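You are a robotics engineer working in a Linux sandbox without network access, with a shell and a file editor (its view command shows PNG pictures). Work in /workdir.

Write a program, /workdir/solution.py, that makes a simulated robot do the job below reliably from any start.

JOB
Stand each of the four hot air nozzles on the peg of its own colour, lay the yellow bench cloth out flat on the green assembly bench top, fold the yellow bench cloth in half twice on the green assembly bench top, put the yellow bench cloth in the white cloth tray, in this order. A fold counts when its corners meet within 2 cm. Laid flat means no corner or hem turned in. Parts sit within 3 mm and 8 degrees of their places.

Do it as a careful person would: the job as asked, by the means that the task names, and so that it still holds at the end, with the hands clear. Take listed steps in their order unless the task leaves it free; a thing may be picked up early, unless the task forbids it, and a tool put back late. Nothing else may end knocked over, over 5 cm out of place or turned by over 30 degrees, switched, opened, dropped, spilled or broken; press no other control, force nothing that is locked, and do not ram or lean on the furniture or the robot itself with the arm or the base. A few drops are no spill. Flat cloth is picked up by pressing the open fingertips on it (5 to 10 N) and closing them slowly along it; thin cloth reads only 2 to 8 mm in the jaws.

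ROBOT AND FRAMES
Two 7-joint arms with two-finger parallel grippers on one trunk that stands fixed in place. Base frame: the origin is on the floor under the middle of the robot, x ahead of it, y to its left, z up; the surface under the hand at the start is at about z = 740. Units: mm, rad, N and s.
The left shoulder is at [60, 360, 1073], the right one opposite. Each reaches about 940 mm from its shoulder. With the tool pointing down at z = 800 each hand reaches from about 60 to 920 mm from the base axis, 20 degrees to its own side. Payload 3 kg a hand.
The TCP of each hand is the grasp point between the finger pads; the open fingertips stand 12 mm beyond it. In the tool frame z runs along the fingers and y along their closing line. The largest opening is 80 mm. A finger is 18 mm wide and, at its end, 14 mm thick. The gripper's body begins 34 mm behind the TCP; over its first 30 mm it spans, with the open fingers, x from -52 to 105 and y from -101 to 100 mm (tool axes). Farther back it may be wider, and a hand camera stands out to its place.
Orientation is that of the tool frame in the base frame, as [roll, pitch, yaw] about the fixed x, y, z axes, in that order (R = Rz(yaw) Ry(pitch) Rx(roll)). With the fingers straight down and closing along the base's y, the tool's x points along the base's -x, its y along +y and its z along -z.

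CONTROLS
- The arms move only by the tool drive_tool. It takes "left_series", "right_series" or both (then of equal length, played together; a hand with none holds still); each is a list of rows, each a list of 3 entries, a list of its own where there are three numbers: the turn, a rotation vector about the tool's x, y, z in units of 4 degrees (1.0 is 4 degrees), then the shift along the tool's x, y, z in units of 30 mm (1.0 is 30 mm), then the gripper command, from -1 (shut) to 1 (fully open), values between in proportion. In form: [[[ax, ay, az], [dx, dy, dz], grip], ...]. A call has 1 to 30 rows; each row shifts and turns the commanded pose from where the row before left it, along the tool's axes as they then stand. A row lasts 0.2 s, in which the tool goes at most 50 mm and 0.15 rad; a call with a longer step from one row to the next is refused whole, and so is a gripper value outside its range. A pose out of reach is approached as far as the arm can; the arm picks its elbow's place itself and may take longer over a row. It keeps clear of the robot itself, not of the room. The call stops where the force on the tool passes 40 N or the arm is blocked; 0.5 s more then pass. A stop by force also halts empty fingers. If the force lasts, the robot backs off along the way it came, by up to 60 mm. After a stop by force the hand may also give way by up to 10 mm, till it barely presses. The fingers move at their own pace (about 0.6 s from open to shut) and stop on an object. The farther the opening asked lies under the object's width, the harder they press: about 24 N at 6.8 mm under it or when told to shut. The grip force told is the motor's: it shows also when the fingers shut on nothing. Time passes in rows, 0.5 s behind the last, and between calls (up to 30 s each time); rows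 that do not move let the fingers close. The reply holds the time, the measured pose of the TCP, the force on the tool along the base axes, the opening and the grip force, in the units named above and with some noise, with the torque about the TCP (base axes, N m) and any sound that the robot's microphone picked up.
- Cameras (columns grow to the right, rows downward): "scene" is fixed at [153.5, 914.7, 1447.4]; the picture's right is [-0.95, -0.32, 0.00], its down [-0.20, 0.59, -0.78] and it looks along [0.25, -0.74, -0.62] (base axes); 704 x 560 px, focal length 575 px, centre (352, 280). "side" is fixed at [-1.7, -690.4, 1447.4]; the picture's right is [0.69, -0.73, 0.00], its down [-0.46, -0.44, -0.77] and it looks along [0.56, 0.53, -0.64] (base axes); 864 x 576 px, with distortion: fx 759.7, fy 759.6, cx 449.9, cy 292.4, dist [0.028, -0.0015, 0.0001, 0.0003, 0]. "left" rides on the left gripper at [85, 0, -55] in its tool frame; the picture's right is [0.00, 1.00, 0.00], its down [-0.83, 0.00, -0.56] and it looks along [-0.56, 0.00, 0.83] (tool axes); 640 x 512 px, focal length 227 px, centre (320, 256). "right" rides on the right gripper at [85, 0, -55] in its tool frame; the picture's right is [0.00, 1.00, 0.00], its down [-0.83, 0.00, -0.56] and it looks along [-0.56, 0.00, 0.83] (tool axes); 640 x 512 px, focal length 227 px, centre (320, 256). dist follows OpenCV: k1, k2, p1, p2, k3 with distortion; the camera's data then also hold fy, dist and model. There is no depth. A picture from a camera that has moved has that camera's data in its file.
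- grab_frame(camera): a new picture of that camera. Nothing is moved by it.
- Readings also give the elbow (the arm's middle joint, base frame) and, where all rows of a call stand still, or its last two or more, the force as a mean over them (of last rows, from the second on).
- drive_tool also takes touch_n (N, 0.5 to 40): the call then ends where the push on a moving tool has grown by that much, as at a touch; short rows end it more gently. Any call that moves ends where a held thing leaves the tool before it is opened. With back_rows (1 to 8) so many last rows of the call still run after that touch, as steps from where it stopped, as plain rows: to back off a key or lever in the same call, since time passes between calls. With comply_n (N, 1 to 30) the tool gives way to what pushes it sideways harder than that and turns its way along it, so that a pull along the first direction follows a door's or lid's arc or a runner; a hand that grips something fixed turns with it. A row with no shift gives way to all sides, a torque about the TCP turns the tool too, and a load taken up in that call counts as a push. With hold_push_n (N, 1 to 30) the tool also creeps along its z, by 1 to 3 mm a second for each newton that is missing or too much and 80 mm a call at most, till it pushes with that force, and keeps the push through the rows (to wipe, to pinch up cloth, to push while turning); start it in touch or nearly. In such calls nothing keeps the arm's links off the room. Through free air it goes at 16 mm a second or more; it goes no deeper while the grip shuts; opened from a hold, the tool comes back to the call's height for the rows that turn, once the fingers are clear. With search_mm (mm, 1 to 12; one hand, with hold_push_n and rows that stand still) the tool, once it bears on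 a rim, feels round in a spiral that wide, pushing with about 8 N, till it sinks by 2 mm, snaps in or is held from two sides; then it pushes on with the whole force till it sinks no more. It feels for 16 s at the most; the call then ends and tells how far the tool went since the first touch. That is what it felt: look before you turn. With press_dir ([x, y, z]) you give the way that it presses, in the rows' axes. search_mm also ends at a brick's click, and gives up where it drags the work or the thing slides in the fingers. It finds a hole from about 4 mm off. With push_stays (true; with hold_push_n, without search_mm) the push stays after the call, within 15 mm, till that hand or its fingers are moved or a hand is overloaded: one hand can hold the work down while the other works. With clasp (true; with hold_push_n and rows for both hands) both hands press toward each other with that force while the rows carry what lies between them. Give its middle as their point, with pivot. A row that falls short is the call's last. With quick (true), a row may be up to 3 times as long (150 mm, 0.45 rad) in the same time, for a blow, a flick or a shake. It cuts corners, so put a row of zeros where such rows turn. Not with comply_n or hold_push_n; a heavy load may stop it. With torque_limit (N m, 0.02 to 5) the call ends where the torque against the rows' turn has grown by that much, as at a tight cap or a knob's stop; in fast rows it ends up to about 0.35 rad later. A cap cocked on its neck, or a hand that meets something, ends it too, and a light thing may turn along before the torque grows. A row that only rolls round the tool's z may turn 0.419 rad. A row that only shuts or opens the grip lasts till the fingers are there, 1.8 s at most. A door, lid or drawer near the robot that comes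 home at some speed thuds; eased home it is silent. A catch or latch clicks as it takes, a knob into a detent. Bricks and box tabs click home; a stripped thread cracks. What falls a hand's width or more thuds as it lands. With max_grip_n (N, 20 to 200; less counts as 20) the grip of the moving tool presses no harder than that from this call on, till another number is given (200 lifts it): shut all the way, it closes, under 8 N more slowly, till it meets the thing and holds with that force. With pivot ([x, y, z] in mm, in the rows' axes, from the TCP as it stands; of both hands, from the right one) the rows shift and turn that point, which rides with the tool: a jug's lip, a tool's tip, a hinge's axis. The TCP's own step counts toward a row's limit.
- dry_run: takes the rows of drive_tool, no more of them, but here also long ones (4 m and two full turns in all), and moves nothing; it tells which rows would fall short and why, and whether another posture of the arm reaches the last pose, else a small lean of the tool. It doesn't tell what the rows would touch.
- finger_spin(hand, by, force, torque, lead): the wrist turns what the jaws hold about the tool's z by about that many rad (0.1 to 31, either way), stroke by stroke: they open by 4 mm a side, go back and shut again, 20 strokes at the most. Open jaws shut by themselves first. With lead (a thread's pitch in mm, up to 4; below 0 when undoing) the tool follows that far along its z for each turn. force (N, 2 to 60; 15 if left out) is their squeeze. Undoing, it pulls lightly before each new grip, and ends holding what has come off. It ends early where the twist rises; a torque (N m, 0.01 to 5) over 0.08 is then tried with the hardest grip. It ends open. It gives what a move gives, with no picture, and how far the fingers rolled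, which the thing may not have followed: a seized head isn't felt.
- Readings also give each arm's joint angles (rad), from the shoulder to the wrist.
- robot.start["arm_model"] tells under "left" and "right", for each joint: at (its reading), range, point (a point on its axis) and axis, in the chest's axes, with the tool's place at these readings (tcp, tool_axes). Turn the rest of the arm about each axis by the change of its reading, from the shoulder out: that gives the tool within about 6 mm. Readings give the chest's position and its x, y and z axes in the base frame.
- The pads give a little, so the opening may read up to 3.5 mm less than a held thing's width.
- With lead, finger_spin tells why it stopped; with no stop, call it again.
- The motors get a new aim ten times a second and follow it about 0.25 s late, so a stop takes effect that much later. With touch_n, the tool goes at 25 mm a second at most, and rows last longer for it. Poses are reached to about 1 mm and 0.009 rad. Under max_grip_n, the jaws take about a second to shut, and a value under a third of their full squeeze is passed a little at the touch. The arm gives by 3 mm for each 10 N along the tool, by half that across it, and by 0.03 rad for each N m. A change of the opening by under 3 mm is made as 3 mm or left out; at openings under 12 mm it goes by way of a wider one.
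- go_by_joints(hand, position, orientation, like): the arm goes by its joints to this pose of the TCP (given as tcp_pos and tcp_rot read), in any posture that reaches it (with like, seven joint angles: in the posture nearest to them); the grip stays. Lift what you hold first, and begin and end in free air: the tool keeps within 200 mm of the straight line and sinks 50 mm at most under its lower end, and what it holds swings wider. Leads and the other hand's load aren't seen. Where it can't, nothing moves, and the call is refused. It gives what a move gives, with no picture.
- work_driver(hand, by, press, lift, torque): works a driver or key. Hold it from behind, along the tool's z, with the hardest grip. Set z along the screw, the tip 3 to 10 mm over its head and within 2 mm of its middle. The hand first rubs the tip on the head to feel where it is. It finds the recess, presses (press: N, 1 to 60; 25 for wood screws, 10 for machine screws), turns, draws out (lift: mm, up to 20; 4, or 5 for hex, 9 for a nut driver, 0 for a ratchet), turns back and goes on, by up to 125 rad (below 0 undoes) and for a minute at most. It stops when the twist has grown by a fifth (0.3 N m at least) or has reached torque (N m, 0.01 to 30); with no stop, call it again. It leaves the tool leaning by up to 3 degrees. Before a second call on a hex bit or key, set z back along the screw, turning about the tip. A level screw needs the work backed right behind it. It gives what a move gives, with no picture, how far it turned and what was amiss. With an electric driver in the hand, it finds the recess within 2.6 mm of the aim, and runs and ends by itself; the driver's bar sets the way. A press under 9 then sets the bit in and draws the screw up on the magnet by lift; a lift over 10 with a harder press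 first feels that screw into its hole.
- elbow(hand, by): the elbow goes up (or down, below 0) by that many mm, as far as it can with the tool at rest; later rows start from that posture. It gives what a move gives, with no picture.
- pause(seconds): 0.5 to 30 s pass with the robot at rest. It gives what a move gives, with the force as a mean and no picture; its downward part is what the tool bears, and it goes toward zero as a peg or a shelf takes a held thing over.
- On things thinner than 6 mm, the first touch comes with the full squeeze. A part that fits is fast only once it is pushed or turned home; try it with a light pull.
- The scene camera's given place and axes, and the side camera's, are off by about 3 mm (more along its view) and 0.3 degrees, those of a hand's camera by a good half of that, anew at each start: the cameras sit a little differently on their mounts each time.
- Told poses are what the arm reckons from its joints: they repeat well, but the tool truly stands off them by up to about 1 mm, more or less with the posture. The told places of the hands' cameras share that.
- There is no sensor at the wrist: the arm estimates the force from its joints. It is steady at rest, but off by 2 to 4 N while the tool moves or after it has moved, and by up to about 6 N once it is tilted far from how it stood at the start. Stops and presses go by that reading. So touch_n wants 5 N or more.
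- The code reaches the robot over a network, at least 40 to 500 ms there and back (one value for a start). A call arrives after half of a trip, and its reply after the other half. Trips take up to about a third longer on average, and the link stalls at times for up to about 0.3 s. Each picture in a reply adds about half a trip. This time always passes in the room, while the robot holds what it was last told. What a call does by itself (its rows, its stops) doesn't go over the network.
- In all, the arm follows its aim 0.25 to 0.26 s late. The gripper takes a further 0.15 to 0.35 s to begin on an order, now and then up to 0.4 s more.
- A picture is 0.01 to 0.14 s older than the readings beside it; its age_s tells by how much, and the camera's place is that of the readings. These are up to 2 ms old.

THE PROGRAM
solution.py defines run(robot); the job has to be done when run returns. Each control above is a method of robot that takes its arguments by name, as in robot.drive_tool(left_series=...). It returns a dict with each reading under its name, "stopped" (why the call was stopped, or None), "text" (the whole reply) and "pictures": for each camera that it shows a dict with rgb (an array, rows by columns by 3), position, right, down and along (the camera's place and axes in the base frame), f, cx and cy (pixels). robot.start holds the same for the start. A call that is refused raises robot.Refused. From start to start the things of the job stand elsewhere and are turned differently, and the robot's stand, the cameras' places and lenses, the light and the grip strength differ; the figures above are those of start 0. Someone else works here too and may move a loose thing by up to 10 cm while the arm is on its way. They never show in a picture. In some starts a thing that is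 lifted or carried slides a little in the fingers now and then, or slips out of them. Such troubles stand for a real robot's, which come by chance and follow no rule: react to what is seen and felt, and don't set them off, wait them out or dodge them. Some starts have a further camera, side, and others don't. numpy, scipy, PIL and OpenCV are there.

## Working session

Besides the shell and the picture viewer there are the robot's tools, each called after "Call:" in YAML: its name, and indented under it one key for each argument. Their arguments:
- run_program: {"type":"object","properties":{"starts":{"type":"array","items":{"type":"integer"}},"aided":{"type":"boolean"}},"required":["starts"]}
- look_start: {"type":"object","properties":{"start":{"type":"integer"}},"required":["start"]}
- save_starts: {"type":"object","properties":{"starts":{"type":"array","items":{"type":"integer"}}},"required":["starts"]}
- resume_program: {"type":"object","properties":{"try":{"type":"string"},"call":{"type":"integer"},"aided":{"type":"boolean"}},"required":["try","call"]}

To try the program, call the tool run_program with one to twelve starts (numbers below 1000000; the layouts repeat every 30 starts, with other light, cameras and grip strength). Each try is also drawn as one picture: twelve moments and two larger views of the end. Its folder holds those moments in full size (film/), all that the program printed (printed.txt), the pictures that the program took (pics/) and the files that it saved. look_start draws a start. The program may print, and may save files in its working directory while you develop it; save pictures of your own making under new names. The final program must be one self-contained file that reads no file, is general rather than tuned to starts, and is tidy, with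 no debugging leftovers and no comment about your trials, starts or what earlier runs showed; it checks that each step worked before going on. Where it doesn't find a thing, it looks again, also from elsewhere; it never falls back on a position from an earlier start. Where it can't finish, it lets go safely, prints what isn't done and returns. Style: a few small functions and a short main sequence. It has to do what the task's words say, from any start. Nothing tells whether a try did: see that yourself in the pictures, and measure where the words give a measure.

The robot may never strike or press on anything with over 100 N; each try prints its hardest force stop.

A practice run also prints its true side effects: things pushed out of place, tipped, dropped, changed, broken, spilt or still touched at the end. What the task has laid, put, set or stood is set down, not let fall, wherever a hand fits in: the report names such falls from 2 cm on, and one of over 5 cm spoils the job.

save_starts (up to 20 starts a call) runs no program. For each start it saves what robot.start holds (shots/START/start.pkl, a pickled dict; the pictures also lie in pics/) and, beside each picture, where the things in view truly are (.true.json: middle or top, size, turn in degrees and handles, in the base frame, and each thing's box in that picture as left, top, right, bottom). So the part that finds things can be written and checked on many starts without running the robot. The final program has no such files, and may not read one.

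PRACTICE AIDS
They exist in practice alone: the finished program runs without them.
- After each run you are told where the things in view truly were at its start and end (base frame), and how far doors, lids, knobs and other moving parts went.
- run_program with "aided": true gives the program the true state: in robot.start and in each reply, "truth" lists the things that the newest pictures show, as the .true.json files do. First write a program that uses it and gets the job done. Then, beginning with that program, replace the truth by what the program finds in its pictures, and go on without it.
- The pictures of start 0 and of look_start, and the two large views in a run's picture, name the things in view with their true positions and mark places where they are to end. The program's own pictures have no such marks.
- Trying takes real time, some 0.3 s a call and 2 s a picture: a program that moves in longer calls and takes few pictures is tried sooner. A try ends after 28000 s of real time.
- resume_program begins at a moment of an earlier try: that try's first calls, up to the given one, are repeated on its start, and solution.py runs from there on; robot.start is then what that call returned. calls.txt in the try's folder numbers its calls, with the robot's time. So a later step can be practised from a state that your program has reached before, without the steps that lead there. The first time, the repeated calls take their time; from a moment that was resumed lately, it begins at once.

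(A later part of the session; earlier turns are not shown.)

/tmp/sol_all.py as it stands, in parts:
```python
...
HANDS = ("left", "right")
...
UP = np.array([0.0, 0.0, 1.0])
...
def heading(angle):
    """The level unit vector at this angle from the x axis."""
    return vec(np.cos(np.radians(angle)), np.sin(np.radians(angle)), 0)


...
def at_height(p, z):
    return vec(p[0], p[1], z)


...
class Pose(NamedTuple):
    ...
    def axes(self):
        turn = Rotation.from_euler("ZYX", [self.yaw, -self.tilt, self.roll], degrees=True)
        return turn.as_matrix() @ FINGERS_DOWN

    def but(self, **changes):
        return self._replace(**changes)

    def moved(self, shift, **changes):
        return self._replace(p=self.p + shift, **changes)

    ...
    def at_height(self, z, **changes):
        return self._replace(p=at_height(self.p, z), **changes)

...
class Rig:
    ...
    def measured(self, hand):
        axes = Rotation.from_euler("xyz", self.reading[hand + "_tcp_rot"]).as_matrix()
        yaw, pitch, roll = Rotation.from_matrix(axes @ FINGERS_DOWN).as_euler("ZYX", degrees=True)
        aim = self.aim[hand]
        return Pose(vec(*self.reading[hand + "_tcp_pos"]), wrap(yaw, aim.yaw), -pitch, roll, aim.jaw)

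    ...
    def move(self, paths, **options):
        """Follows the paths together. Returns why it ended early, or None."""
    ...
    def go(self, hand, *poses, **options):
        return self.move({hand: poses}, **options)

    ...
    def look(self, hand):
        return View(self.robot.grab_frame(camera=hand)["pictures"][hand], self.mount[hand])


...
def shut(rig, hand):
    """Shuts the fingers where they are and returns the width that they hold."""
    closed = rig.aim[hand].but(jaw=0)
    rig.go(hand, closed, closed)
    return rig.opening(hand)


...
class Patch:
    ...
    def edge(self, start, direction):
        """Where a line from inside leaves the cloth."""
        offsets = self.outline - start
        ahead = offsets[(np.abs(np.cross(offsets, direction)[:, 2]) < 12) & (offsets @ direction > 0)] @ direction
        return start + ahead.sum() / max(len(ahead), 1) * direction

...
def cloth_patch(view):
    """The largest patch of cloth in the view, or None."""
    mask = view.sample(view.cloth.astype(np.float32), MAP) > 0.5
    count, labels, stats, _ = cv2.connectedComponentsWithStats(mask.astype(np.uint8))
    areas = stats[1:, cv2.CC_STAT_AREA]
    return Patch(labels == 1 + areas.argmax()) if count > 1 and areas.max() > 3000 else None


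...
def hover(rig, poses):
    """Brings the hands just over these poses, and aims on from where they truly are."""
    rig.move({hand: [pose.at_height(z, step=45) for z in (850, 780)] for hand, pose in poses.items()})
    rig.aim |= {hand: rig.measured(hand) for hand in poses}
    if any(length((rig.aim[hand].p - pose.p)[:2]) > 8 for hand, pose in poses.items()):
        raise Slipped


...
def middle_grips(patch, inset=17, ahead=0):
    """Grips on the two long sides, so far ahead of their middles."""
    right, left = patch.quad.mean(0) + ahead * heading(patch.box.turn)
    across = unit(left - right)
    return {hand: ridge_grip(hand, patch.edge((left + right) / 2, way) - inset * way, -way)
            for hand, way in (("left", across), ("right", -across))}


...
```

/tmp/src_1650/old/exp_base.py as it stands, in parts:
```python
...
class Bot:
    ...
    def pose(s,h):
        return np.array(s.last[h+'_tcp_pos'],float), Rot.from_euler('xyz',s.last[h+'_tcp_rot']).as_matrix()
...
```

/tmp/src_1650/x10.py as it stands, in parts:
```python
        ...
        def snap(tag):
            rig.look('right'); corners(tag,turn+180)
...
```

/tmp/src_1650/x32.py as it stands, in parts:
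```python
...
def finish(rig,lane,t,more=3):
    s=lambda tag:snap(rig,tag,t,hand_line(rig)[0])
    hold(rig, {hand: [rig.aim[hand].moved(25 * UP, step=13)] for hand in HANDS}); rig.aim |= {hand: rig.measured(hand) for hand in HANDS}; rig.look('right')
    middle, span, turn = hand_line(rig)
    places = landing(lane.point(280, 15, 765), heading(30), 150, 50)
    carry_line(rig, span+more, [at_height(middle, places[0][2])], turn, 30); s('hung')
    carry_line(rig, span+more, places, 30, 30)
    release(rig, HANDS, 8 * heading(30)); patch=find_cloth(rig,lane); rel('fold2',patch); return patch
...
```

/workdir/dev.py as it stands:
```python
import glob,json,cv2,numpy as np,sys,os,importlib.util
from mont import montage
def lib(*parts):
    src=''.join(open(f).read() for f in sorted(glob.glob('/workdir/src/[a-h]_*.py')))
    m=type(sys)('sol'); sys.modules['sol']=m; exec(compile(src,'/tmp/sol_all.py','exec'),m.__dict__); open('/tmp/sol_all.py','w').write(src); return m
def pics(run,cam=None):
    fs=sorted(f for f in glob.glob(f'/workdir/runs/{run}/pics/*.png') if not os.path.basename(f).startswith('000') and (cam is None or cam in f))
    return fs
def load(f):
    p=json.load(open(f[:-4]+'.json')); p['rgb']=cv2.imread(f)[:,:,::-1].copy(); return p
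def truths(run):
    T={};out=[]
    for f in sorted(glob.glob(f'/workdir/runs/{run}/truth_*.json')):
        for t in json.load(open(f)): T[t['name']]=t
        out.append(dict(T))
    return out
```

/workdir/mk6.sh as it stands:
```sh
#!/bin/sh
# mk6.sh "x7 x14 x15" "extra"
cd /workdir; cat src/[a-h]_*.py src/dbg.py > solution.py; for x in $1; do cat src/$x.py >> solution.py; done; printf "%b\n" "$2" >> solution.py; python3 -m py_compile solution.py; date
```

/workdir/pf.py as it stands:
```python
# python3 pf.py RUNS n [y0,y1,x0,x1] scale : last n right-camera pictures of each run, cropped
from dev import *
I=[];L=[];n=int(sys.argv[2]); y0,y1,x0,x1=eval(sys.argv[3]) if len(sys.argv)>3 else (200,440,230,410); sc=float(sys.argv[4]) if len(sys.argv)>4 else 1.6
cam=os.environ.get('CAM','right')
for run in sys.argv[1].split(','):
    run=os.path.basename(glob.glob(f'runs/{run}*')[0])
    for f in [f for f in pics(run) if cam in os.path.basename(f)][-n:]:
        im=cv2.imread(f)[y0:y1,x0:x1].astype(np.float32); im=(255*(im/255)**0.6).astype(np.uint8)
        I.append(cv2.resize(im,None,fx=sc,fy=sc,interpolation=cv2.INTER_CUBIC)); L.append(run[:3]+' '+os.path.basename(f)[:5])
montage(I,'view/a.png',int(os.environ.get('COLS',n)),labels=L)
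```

```bash
cd /workdir && cat > src/x40.py <<'E'
def edge_pose(pose,place,tilt,**k):
    q=pose.but(tilt=tilt,**k); return q.but(p=place-q.axes@(9,0,12))
def tipof(pose): return pose.p+pose.axes@(9,0,12)
def backfold(rig,lane,patch,g=5,back=14,tilt=22,jaw=38,lj=38,push=9,re=14,ret=12,more=3,ahead=0,p0=5):
    G=middle_grips(patch,12,ahead); l=G['left'].pose.but(jaw=lj); r=G['right'].pose.but(jaw=jaw); way=heading(r.yaw); t=r.yaw-90
    rig.move({'left':[l.at_height(850)],'right':[r.at_height(850)]})
    e=cloth_patch(rig.look('right')).edge(r.p+15*way,-way); print('corr',round((e-r.p)@way+12,1))
    s=lambda tag:snap(rig,tag,t,e); r=edge_pose(r,e-g*way,0)
    hover(rig,{'left':l,'right':r}); rig.move({'left':[l.at_height(760,step=8)],'right':[r.at_height(760,step=8)]},touch_n=12)
    rig.move({h:[rig.aim[h]]*4 for h in HANDS},hold_push_n=p0); s('at')
    off=lambda:print('   edge',round((tipof(rig.measured('right'))-e)@way,1),'z',round(tipof(rig.measured('right'))[2],1),rig.reading['right_force'])
    off(); p=rig.aim['right']; tip=at_height(e+(back-g)*way,tipof(p)[2]); tip+=(tipof(p)-tip)@heading(t)*heading(t)
    rig.go('right',edge_pose(p,tip,0,step=4),hold_push_n=p0); s('drag'); off()
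    p=rig.aim['right']; q=edge_pose(p,tipof(p)-1.5*UP,tilt,step=10)
    rig.go('right',q); rig.go('right',q,q,hold_push_n=push); s('rock'); off()
    p=rig.aim['right']; rig.go('right',p,*[p.moved(0.02*i*way,jaw=0) for i in range(5)],hold_push_n=push); s('got'); off()
    if re:
        p=rig.aim['right'].but(jaw=re); q=edge_pose(p,tipof(p)+3*UP,0,step=10)
        rig.go('right',p,q); s('open'); rig.go('right',q,q,q.moved(-ret*way,step=4),hold_push_n=p0); s('ret'); off()
        rig.go('right',*[rig.aim['right'].but(jaw=0)]*2)
    shut(rig,'left')
    return finish(rig,lane,t,more)
E
rm -rf lock/*; ./mk6.sh "x7 x21 x32 x40" "V=[(backfold,dict())]"
```

```text
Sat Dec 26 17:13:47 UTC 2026
```

Call:
resume_program:
  try: "088_start3"
  call: 94
  aided: true

```text
start 3: the program ran to its end; ended at 276 s after 28 calls; force stops 0; side effects: none; picture: runs/123_start3/film.png
truly, at the start (base frame, mm): fine nozzle middle [532.0, -395.0, 769.0], turned 90.0 degrees; small nozzle middle [430.0, -433.0, 751.0], turned 159.0 degrees; medium nozzle middle [526.0, -256.0, 769.0], turned -178.0 degrees; wide nozzle middle [398.0, -306.0, 752.0], turned 128.0 degrees; yellow bench cloth middle [518.0, 77.0, 763.0], its own corners [[576.0, 89.0, 741.0], [587.0, 11.0, 757.0], [440.0, 18.0, 742.0], [519.0, 198.0, 741.0]], 16% lying open; green assembly bench top top [700.0, 60.0, 740.0], turned -90.0 degrees; white cloth tray top [596.0, 397.0, 744.0], turned 88.0 degrees; nozzle rack middle [585.0, -300.0, 760.0], turned -90.0 degrees; nozzle panel middle [535.0, -300.0, 744.0], turned -90.0 degrees; cloth tray middle [596.0, 397.0, 755.0], turned -92.0 degrees
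truly, at the end (base frame, mm): fine nozzle middle [532.0, -395.0, 769.0], turned 90.0 degrees; small nozzle middle [430.0, -433.0, 751.0], turned 159.0 degrees; medium nozzle middle [526.0, -256.0, 769.0], turned -178.0 degrees; wide nozzle middle [398.0, -306.0, 752.0], turned 128.0 degrees; yellow bench cloth middle [564.0, 57.0, 750.0], its own corners [[541.0, -9.0, 746.0], [528.0, 99.0, 742.0], [599.0, -84.0, 741.0], [591.0, -81.0, 747.0]], 32% lying open; green assembly bench top top [700.0, 60.0, 740.0], turned -90.0 degrees; white cloth tray top [596.0, 397.0, 744.0], turned 88.0 degrees; nozzle panel middle [535.0, -300.0, 744.0], turned -90.0 degrees; nozzle rack middle [585.0, -300.0, 760.0], turned -90.0 degrees
backfold {}
corr 3.2
at [[-147,7,1],[150,1,3],[151,-1,8],[-145,3,3]] 37.5 38.1
   edge -4.6 z 744.0 [0.7, 0.6, 2.3]
drag [[-145,8,1],[148,3,3],[148,0,8],[-139,4,3]] 37.5 38.1
   edge 8.5 z 743.2 [1.0, -1.5, 5.2]
rock [[-145,8,1],[148,3,3],[148,0,8],[-139,5,3]] 37.5 37.8
   edge 9.2 z 740.8 [-1.1, -1.7, 9.9]
got [[-145,8,1],[146,3,3],[134,-4,6],[-127,1,3]] 37.5 2.4
   edge 9.6 z 740.4 [1.7, 0.6, 10.6]
open [[-145,8,1],[146,3,3],[134,-4,7],[-128,2,4]] 37.5 13.5
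ret [[-146,9,2],[148,3,3],[136,-4,8],[-130,2,5]] 37.5 13.5
   edge 0.3 z 743.0 [-0.2, 3.3, 4.5]
hung [[-33,-43,1],[66,13,4],[0,-93,44],[-5,-92,47]] 2.7 2.4
fold2 [273. 191. -59.] [[-15,21,6],[30,120,2],[-5,-74,1],[-10,-67,7]] meet [10, 88, 95, 109, 191, 196]
```

```bash
cd /workdir; CAM=right COLS=4 python3 pf.py 123 8 270,410,230,410 2.1
```

```text
(no output)
```

```bash
cd /workdir && wc -l src/*.py && cat src/e_cloth_do.py
```

```text
   280 src/a_rig.py
   222 src/b_noz_see.py
   169 src/c_noz_do.py
   153 src/d_cloth_see.py
    52 src/dbg.py
   446 src/e_cloth_do.py
    28 src/f_main.py
    13 src/x1.py
    31 src/x10.py
    22 src/x11.py
    29 src/x12.py
    26 src/x13.py
     7 src/x14.py
     7 src/x15.py
    15 src/x16.py
    16 src/x17.py
    14 src/x18.py
    15 src/x19.py
     7 src/x2.py
    13 src/x20.py
    18 src/x21.py
     7 src/x22.py
    27 src/x23.py
    19 src/x24.py
    11 src/x25.py
     2 src/x26.py
    49 src/x27.py
    18 src/x28.py
    51 src/x29.py
    32 src/x3.py
    85 src/x30.py
    23 src/x31.py
    28 src/x32.py
    21 src/x33.py
    26 src/x34.py
    24 src/x35.py
    10 src/x36.py
    29 src/x37.py
     9 src/x38.py
    11 src/x39.py
    30 src/x4.py
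    22 src/x40.py
    52 src/x5.py
    38 src/x6.py
    43 src/x7.py
    10 src/x8.py
    48 src/x9.py
  2308 total


# ---------------------------------------------------------------- handling cloth

OTHER = {"left": "right", "right": "left"}
OUTWARD = {"left": -90.0, "right": 90.0}
TOUCH_Z = BENCH_Z + 12
SIDE_INSET, HEM_INSET, LONG_SPAN = 14.0, 29.0, 340.0
ONE_LAYER, TWO_LAYERS = 0.7, 3.3


class Grip(NamedTuple):
    """Where a hand pinches, how it slides as it closes, and the least opening that shows a catch."""
    pose: Pose
    slide: np.ndarray
    least: float = ONE_LAYER


class Lane(NamedTuple):
    """The free strip of bench between the panel and the tray, and balls for what stands beside it."""
    near: float
    y: float
    tray: Tray
    balls: np.ndarray

    def point(self, x, y=0.0, z=BENCH_Z):
        return vec(self.near + x, self.y + y, z)

    def allows(self, hand, pose):
        """Whether the hand reaches this grip, with nothing but cloth under it or between its fingers."""
        in_reach = 280 < length((pose.p - SHOULDER[hand])[:2]) < 797
        return in_reach and all(clearance(pose.but(jaw=jaw), self.balls) > 3 for jaw in (pose.jaw, 0))

    def fit(self, grips):
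        """The grips, tilted where a camera has to clear something, or None if one of them cannot be taken."""
        fitted = {hand: grip._replace(pose=grip.pose.but(tilt=tilt)) for hand, grip in grips.items()
                  for tilt in grip.pose.tilt - vec(20, 10, 0) if self.allows(hand, grip.pose.but(tilt=tilt))}
        return fitted if len(fitted) == len(grips) else None


def look_down(rig, hand, place):
    rig.travel(hand, Pose(place, OUTWARD[hand], -8))
    return rig.look(hand)


def park(rig, hand):
    place = vec(470, 520 * SIDE[hand], 1000)
    if length(rig.aim[hand].p - place) > 10:
        rig.travel(hand, Pose(place, OUTWARD[hand]))


def find_tray(rig, near):
    """The tray and a view of it, looking from further places if need be."""
    for shift in ((0, 0, 0), (0, -150, 40), (0, 130, 40), (150, 0, 40), (-130, 0, 40)):
        view = look_down(rig, "left", at_height(near, 1100) + shift)
        if tray := fit_tray(view):
            return tray, view
    raise Trouble("the tray was not found")


def find_lane(rig, site):
    tray, view = find_tray(rig, site.panel.point(0, 680))
    green = view.sample(view.bench.astype(np.float32), MAP[:, ::10]).mean(1)
    front = MAP[np.argmax(green > 0.5 * green.max()), 0, 0]
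    racked = [Nozzle(colour, site.rack.peg(colour), UP) for colour in TUBE_RADIUS]
    balls = np.r_[obstacles(site, racked), [(*(place - 7 * UP), 7) for place in tray.rim(-3)]]
    return Lane(max(front + 15, 350), (site.panel.point(0, 110)[1] + tray.rim()[:, 1].min()) / 2, tray, balls)


def find_cloth(rig, lane):
    """The cloth as seen from above its middle, looking from further places if need be."""
    park(rig, "right")
    for x, y in ((210, 0), (210, 280), (100, -180), (380, 100)):
        if patch := cloth_patch(look_down(rig, "left", lane.point(x, y, 1100))):
            centred = length((patch.middle - lane.point(x, y))[:2]) < 140
            return patch if centred else cloth_patch(look_down(rig, "left", at_height(patch.middle, 1100))) or patch
    raise Trouble("the cloth was not found")


def ridge_grip(hand, place, direction, jaw=36):
    """A grip that raises a ridge in the cloth, running this way from the place."""
    return Grip(Pose(at_height(place, TOUCH_Z), wrap(bearing(direction), OUTWARD[hand]), jaw=jaw), 2 * direction)


def corner_grip(hand, corner, along, inside):
    """A grip just inside a corner that raises a ridge along one of its hems; the cloth lies on the inside's side of that."""
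    inward = np.cross(UP, along) * np.sign(np.cross(along, inside)[2])
    return ridge_grip(hand, corner + HEM_INSET * inward + SIDE_INSET * along, along)


def hem_grips(patch, corners):
    """Grips on both corners of a hem. On a long one, both cameras face the robot."""
    grips = {hand: corner_grip(hand, corner, unit(at_height(corners[OTHER[hand]] - corner, 0)), patch.middle - corner)
             for hand, corner in corners.items()}
    if length(corners["left"] - corners["right"]) < LONG_SPAN:
        return grips
    return {hand: grip._replace(pose=grip.pose.but(yaw=wrap(grip.pose.yaw, 0, 180))) for hand, grip in grips.items()}


def tip_grips(hand, patch, index):
    """The grips that suit a tip of the outline: along a hem if it is a square corner, else straight into the cloth."""
    tip, legs = patch.outline[index], patch.legs(index)
    inward = unit(patch.cells[np.linalg.norm(patch.cells - tip, axis=1) < 55].mean(0) - tip)
    square = abs(legs[0] @ legs[1]) < 0.35
    grips = [corner_grip(hand, tip - inward, leg, inward) for leg in legs if square]
    return sorted(grips, key=lambda grip: abs(grip.pose.yaw)) + [ridge_grip(hand, tip + 30 * inward, inward, 44)]


def hold(rig, paths):
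    """Moves hands that hold the cloth, and tells if one of them has lost it or was held up."""
    rig.move(paths)
    for hand, poses in paths.items():
        if not rig.holds(hand) or length(rig.measured(hand).p - poses[-1].p) > 25:
            raise Slipped


def hover(rig, poses):
    """Brings the hands just over these poses, and aims on from where they truly are."""
    rig.move({hand: [pose.at_height(z, step=45) for z in (850, 780)] for hand, pose in poses.items()})
    rig.aim |= {hand: rig.measured(hand) for hand in poses}
    if any(length((rig.aim[hand].p - pose.p)[:2]) > 8 for hand, pose in poses.items()):
        raise Slipped


def nip(rig, hand, grip):
    """Presses the open fingertips on the cloth and closes them along it; if they catch too little, again with another push."""
    for push in (7, 5, 10, 7):
        pose = rig.aim[hand]
        rig.go(hand, *[pose] * 4, *(pose.moved(min(row / 4, 1) * grip.slide, jaw=0) for row in range(1, 7)), hold_push_n=push)
        if rig.opening(hand) > 6 or rig.aim[hand].jaw:
            rig.go(hand, *[rig.aim[hand].moved(3 * UP, jaw=0)] * 5)
        if rig.opening(hand) > grip.least:
            return
        rig.go(hand, *[rig.aim[hand].moved(-grip.slide, jaw=grip.pose.jaw)] * 3)
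    raise Slipped


def pinch(rig, grips):
    """Takes these grips, the right hand's first, and lifts what the hands have."""
    hover(rig, {hand: grip.pose for hand, grip in grips.items()})
    rig.move({hand: [grip.pose.at_height(760, step=8)] for hand, grip in grips.items()}, touch_n=12)
    for hand in sorted(grips, key=SIDE.get):
        nip(rig, hand, grips[hand])
    hold(rig, {hand: [rig.aim[hand].moved(25 * UP, step=13)] for hand in grips})
    rig.aim |= {hand: rig.measured(hand) for hand in grips}


def lift_off(pose, hand):
    return pose.moved(25 * UP, step=13), eased(Pose(pose.p + 100 * UP, pose.yaw, jaw=pose.jaw), hand)


def release(rig, hands, shift=np.zeros(3), jaw=40):
    """Opens the hands while they shift, and takes them up."""
    opened = {hand: rig.aim[hand].moved(shift, jaw=jaw, step=8) for hand in hands}
    rig.move({hand: [pose, pose, pose.moved(shift / 4 + 40 * UP, step=15), eased(Pose(pose.p + 100 * UP, pose.yaw, jaw=jaw), hand)]
              for hand, pose in opened.items()})


def put_down(rig, lane):
    """Lets go and takes the hands away; cloth that hangs from the last one is first lowered in the lane's middle."""
    for hand in sorted(HANDS, key=rig.holds):
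        pose = rig.aim[hand]
        if rig.holds(hand) and not rig.holds(OTHER[hand]) and pose.p[2] > 810:
            places = at_height(pose.p, 1100), lane.point(200, 0, 1100), lane.point(200, 0, 790)
            rig.go(hand, *(eased(Pose(place, pose.yaw, jaw=0), hand) for place in places))
        release(rig, [hand])
        park(rig, hand)


def hand_line(rig):
    """The middle, length and turn of the line from the right hand to the left."""
    left, right = rig.aim["left"].p, rig.aim["right"].p
    return (left + right) / 2, length((left - right)[:2]), wrap(bearing(left - right) - 90)


def carry_line(rig, span, places, end_turn=0.0, step=40, right_tilt=0.0):
    """Carries the cloth in both hands, this far apart, through places of their middle; it turns on the first leg.

    A hand that is held high on the other arm's side leans clear of that arm."""
    middle, _, turn = hand_line(rig)
    yaws = {hand: wrap(OUTWARD[hand], rig.aim[hand].yaw - turn, 180) if span > LONG_SPAN else OUTWARD[hand] for hand in HANDS}
    paths = {hand: [] for hand in HANDS}
    for end in places:
        pieces = int(np.ceil(max(abs(end_turn - turn) / 20, length(end - middle) / 160, 1)))
        for share, hand in product(np.arange(1, pieces + 1) / pieces, HANDS):
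            angle = turn + share * (end_turn - turn)
            place = middle + share * (end - middle) + SIDE[hand] * span / 2 * heading(angle + 90)
            lean = np.clip((-SIDE[hand] * place[1] - 50) / 4.5, 0, 40) * np.clip((place[2] - 800) / 120, 0, 1)
            paths[hand].append(eased(Pose(place, angle + yaws[hand], right_tilt * (hand == "right"), jaw=0, step=step), hand, lean))
        middle, turn = end, end_turn
    hold(rig, paths)


def stretch(rig, most):
    """Parts the hands until the cloth between them is taut, to this span at most, and returns the span to keep."""
    more = (most - hand_line(rig)[1]) / 2
    rig.move({hand: [rig.aim[hand].moved(vec(0, more * SIDE[hand], 0), step=6)] for hand in HANDS}, touch_n=5)
    return hand_line(rig)[1] - 8


def landing(end, ahead, hang, drag):
    """The way down for cloth that hangs so far: a curve to the end that keeps it taut and drags its tail."""
    shares = np.linspace(1, (end[2] - TOUCH_Z) / hang, 5)
    backs = (hang + drag) * (shares + shares ** 2) / 2
    places = [at_height(end - (back - backs[-1] + 20) * ahead, TOUCH_Z + share * hang) for share, back in zip(shares, backs)]
    return [places[0] + 30 * UP - 8 * ahead, *places, end]


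# ---------------------------------------------------------------- laying the cloth flat

def take_tip(rig, lane, patch, outwardness, hands):
    """Pinches the outermost tip that one of these hands can get at, and returns that hand."""
    for index in np.argsort(-outwardness)[::8]:
        index = patch.sharpest(index)
        for hand in sorted(hands, key=lambda hand: SIDE[hand] * (lane.y - patch.outline[index, 1])):
            if grips := next(filter(None, (lane.fit({hand: grip}) for grip in tip_grips(hand, patch, index))), None):
                if OTHER[hand] in hands:
                    park(rig, OTHER[hand])
                pinch(rig, grips)
                return hand
    raise Slipped


def trail(rig, lane, holder):
    """Hangs the cloth from one hand and trails it on the bench. Returns what lies there, and the way to its tail."""
    side = SIDE[holder]
    ahead = heading(38 * side)
    for end, hang, drag, least in ((lane.point(450, 230 * side, 900), 490, 160, 220), (lane.point(310, 120 * side, 850), 320, 90, 165)):
        places = [lane.point(150, 0, 1050), *landing(end, ahead, hang, drag)]
        hold(rig, {holder: [eased(Pose(place, -140 * side, jaw=0), holder) for place in places]})
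        patch = cloth_patch(look_down(rig, OTHER[holder], lane.point(170, -20 * side, 1040) - (490 - hang) * ahead / 2))
        if patch and (end - patch.extreme(-ahead)) @ ahead > least:
            return patch, -ahead
        park(rig, OTHER[holder])
    raise Slipped


def take_diagonal(rig, lane, patch, favoured):
    """Passes the cloth from hand to hand, each taking the corner farthest from the other, until they hold opposite ones."""
    offsets = patch.outline - patch.middle
    holder = take_tip(rig, lane, patch, np.linalg.norm(offsets, axis=1) + offsets @ favoured, HANDS)
    for least in (350, 330, 310, 290):
        patch, tailwards = trail(rig, lane, holder)
        taker = take_tip(rig, lane, patch, patch.outline @ tailwards, [OTHER[holder]])
        if hand_line(rig)[1] > least:
            return
        rig.go(holder, eased(Pose(at_height(rig.aim[holder].p, 785) - (30, 55 * SIDE[holder], 0), rig.aim[holder].yaw, jaw=0), holder))
        release(rig, [holder])
        park(rig, holder)
        holder = taker
    raise Slipped


def take_short_hem(rig, lane):
    """Lays the cloth down doubled along its held diagonal, and moves one hand to the corner next to the other's."""
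    mover, keeper = HANDS if lane.y > 0 else HANDS[::-1]
    rig.move({hand: [eased(Pose(lane.point(330, 170 * SIDE[hand], 1050), OUTWARD[hand], jaw=0), hand)] for hand in HANDS})
    carry_line(rig, stretch(rig, 460), landing(lane.point(70, 0, 795), heading(180), 250, 45))
    rig.go(mover, rig.aim[mover].but(p=lane.point(70, 175 * SIDE[mover], 770)))
    release(rig, [mover])
    patch = cloth_patch(look_down(rig, mover, lane.point(230, 60 * SIDE[mover], 1060)))
    if not patch:
        raise Slipped
    corners = {mover: patch.extreme(heading(27 * SIDE[keeper])), keeper: rig.aim[keeper].p}
    grips = lane.fit({mover: hem_grips(patch, corners)[mover]})
    if not grips:
        raise Slipped
    pinch(rig, grips)


def best_hem(lane, patch, last):
    """Grips on the neatest side that the hands can take, rather not one parallel to the last, and its bearing."""
    for flaw, direction, right, left in sorted(patch.sides(), key=lambda side: side[0] + 25 * ((side[1] - last) % 180 == 0)):
        if flaw < 60 and abs(patch.box.turn) < 40 and (grips := lane.fit(hem_grips(patch, {"left": left, "right": right}))):
            return grips, direction
    return None


def spread(rig, lane, direction, slack=False):
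    """Lifts the cloth by its held hem and draws it out this way along the lane, the other face up."""
    middle, span, turn = hand_line(rig)
    ahead, end_turn = heading(direction), direction if direction % 180 else 0
    hang, span = (CLOTH_SHORT if direction % 180 else CLOTH_LONG) - HEM_INSET, np.clip(span, 200, 250) if slack else span + 3
    places = landing(lane.point(217, 0, 766) + ((hang - HEM_INSET) / 2 - 20) * ahead, ahead, hang, 25)
    carry_line(rig, span, [at_height(middle, 850)], turn)
    carry_line(rig, span, [places[0] + 40 * ahead - 20 * UP], end_turn)
    carry_line(rig, stretch(rig, 272) if slack else span, places, end_turn)
    release(rig, HANDS, 15 * ahead, 50)


def sweep_open(rig, lane, edge, way, depth, gap):
    """Skims shut fingertips out over the cloth; they catch a flap that lies on top, raise it and lay it down outside."""
    hand = "left" if edge[1] > lane.y else "right"
    profile = ((-depth - 28, 0), (4 - depth, 0), (14 - depth, 0.4), (6, 0.4), (depth, 0), (depth + 14, 0))
    for yaw in (45, 0, 90, -45, -90):
        path = [eased(Pose(edge + (out - 11) * way, -SIDE[hand] * yaw, jaw=0, step=8), hand).touching(BENCH_Z + gap + rise * depth)
                for out, rise in profile]
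        if all(clearance(pose, lane.balls) > 1 for pose in path):
            park(rig, OTHER[hand])
            hover(rig, {hand: path[0]})
            rig.go(hand, *path, *lift_off(path[-1], hand))
            return


def smooth(rig, lane, patch):
    """Draws one end outwards under shut fingertips that wipe out to its corners, which pulls out wrinkles."""
    end = int(patch.middle[0] < lane.near + 230)
    outward, aside = (2 * end - 1) * heading(patch.box.turn), heading(patch.box.turn + 90)
    paths = {}
    for hand, corner in zip(("right", "left"), patch.quad[end]):
        place = patch.edge(corner - 60 * outward - 36 * SIDE[hand] * aside, outward) - 12 * outward
        places = [place + out * outward + wide * SIDE[hand] * aside for out, wide in ((0, 0), (30, 3), (36, 46))]
        wipe = [eased(Pose(place, patch.box.turn + OUTWARD[hand], jaw=0, step=8), hand).touching(BENCH_Z) for place in places]
        paths[hand] = [wipe[0].moved(6 * UP), wipe[0].but(step=2), *wipe[1:], *lift_off(wipe[-1], hand)]
    hover(rig, {hand: path[0] for hand, path in paths.items()})
    rig.move(paths)


def open_flaps(rig, lane, held):
    """Opens the hem that was held; if little else is amiss, also the other flaps and the wrinkles. Returns the cloth."""
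    patch = find_cloth(rig, lane)
    for facing, least, gap in ((0.9, 0.0, 4), (-1.1, 0.87, 3)):
        flaps = sorted((flap for flap in patch.flaps() if flap[1] @ heading(held) > facing), key=lambda flap: -lane.y * flap[0][1])
        if patch.share > least and 0 < len(flaps) < 7:
            for flap in flaps[:None if patch.share > 0.8 else 1]:
                sweep_open(rig, lane, *flap, gap)
            patch = find_cloth(rig, lane)
    if patch.share > 0.92 and not patch.is_flat() and not any(patch.ears()):
        smooth(rig, lane, patch)
        patch = find_cloth(rig, lane)
    return patch


def lay_flat(rig, lane, patch):
    """Spreads the cloth by one side after another until it lies flat; a heap has to yield a short hem first."""
    held, spreads = 180, 0
    for attempt in range(24):
        if patch.is_flat() and lane.fit(middle_grips(patch)):
            return patch
        try:
            if spreads < 5 and patch.share > 0.55 and (hem := best_hem(lane, patch, held)):
                held, spreads = wrap(hem[1] + 180), spreads + 1
                pinch(rig, hem[0])
                spread(rig, lane, held)
            else:
                held, spreads = 180, 0
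                take_diagonal(rig, lane, patch, min(attempt, 1) * 0.3 * heading(137 * attempt))
                take_short_hem(rig, lane)
                spread(rig, lane, held, slack=True)
            patch = open_flaps(rig, lane, held)
        except Slipped:
            put_down(rig, lane)
            patch = find_cloth(rig, lane)
    raise Trouble("the cloth could not be laid flat")


# ---------------------------------------------------------------- folding and stowing

def middle_grips(patch, inset=17, ahead=0):
    """Grips on the two long sides, so far ahead of their middles."""
    right, left = patch.quad.mean(0) + ahead * heading(patch.box.turn)
    across = unit(left - right)
    return {hand: ridge_grip(hand, patch.edge((left + right) / 2, way) - inset * way, -way)
            for hand, way in (("left", across), ("right", -across))}


def double_grips(patch):
    """Grips for the second fold. The right hand, at the two loose hems, leans so as to press on the lower one alone."""
    return {hand: Grip(grip.pose.but(tilt=20 * (hand == "right")), np.zeros(3)) for hand, grip in middle_grips(patch, 12, 0).items()}


def on_lower_hem(rig, grip, bite=3):
    """The right hand's grip, placed from close by so that its fingertips' edges come down just inside the outline."""
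    patch, inward = cloth_patch(rig.look("right")), heading(grip.pose.yaw)
    if not patch:
        raise Slipped
    place = patch.edge(grip.pose.p + 15 * inward, -inward) + bite * inward
    return grip._replace(pose=grip.pose.but(p=place - grip.pose.axes @ (9, 0, 12)))


def crease_grip(patch, depth=22):
    """A grip on the middle of the second fold: one finger stays so deep on the cloth while the other turns its edge up."""
    out, jaw = heading(wrap(patch.box.turn + 90, 45, 180)), depth + 10
    place = at_height(patch.edge(patch.middle, out) - (depth - jaw / 2) * out, TOUCH_Z)
    return {"left": Grip(Pose(place, bearing(out) - 90, roll=-2, jaw=jaw), (2 - jaw / 2) * out, TWO_LAYERS)}


def fold(rig, grips, hang, end, direction):
    """Lifts the cloth by its middle line until the halves hang together, and draws it down on its side."""
    pinch(rig, grips)
    middle, span, turn = hand_line(rig)
    places = landing(end, heading(direction), hang, 50)
    tilt = max(grips["right"].pose.tilt, 0)
    carry_line(rig, span + 3, [at_height(middle, places[0][2])], turn, 30, tilt)
    carry_line(rig, span + 3, places, wrap(direction, 0, 180), 30, tilt)
    release(rig, HANDS, 8 * heading(direction))


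def fold_once(rig, lane, grips):
    fold(rig, grips, CLOTH_LONG / 2, lane.point(137, 71, 764), 120)


def fold_again(rig, lane, grips):
    rig.move({hand: [grip.pose.at_height(850, tilt=0)] for hand, grip in grips.items()})
    fold(rig, grips | {"right": on_lower_hem(rig, grips["right"])}, CLOTH_SHORT / 2, lane.point(280, 15, 765), 30)


def tow_path(start, tray, hitch=160):
    """The hand's poses that take the tail of the folded cloth along a smooth curve, and its front over the rim."""
    end, ways = tray.point(0, 62, 768), vec(heading(start.yaw + 90), heading(tray.turn + 90))
    tails = vec(start.p, end) - hitch * ways
    curve = CubicHermiteSpline((0, 1), tails, length(tails[1] - tails[0]) * ways)
    for share in np.linspace(0, 1, 13)[1:]:
        way = unit(curve(share, 1))
        place = curve(share) + hitch * way
        z = np.interp((place - end) @ ways[1], (-255, -195, -90, 0), (775, 830, 830, end[2]))
        yield eased(Pose(at_height(place, z), wrap(bearing(way) - 90), jaw=0, step=25), "left")


def stow(rig, lane, grips):
    """Tows the folded cloth into the tray by its second fold."""
    tray, _ = find_tray(rig, lane.tray.point(0, 0, 0))
    pinch(rig, grips)
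    hold(rig, {"left": list(tow_path(rig.aim["left"], tray))})
    release(rig, ["left"], jaw=26)


def put_cloth_away(rig, site):
    """Goes by what the cloth looks like: flat, it is folded and then stowed; after a mishap it is laid out anew."""
    lane = find_lane(rig, site)
    steps = ((middle_grips, fold_once), (double_grips, fold_again), (crease_grip, stow))
    folds = -1
    for _ in range(24):
        patch = find_cloth(rig, lane)
        if folds == 2 and patch.middle[1] > lane.y + 200:
            lane = find_lane(rig, site)
            if lane.tray.holds(patch):
                return
        folds = next((count for count in (1, 2) if count <= folds + 1 and patch.is_folded(count)), 0)
        if not folds or not lane.fit(steps[folds][0](patch)):
            folds, patch = 0, lay_flat(rig, lane, patch)
        try:
            steps[folds][1](rig, lane, lane.fit(steps[folds][0](patch)))
        except Slipped:
            put_down(rig, lane)
    raise Trouble("the cloth could not be folded and put in the tray")
```

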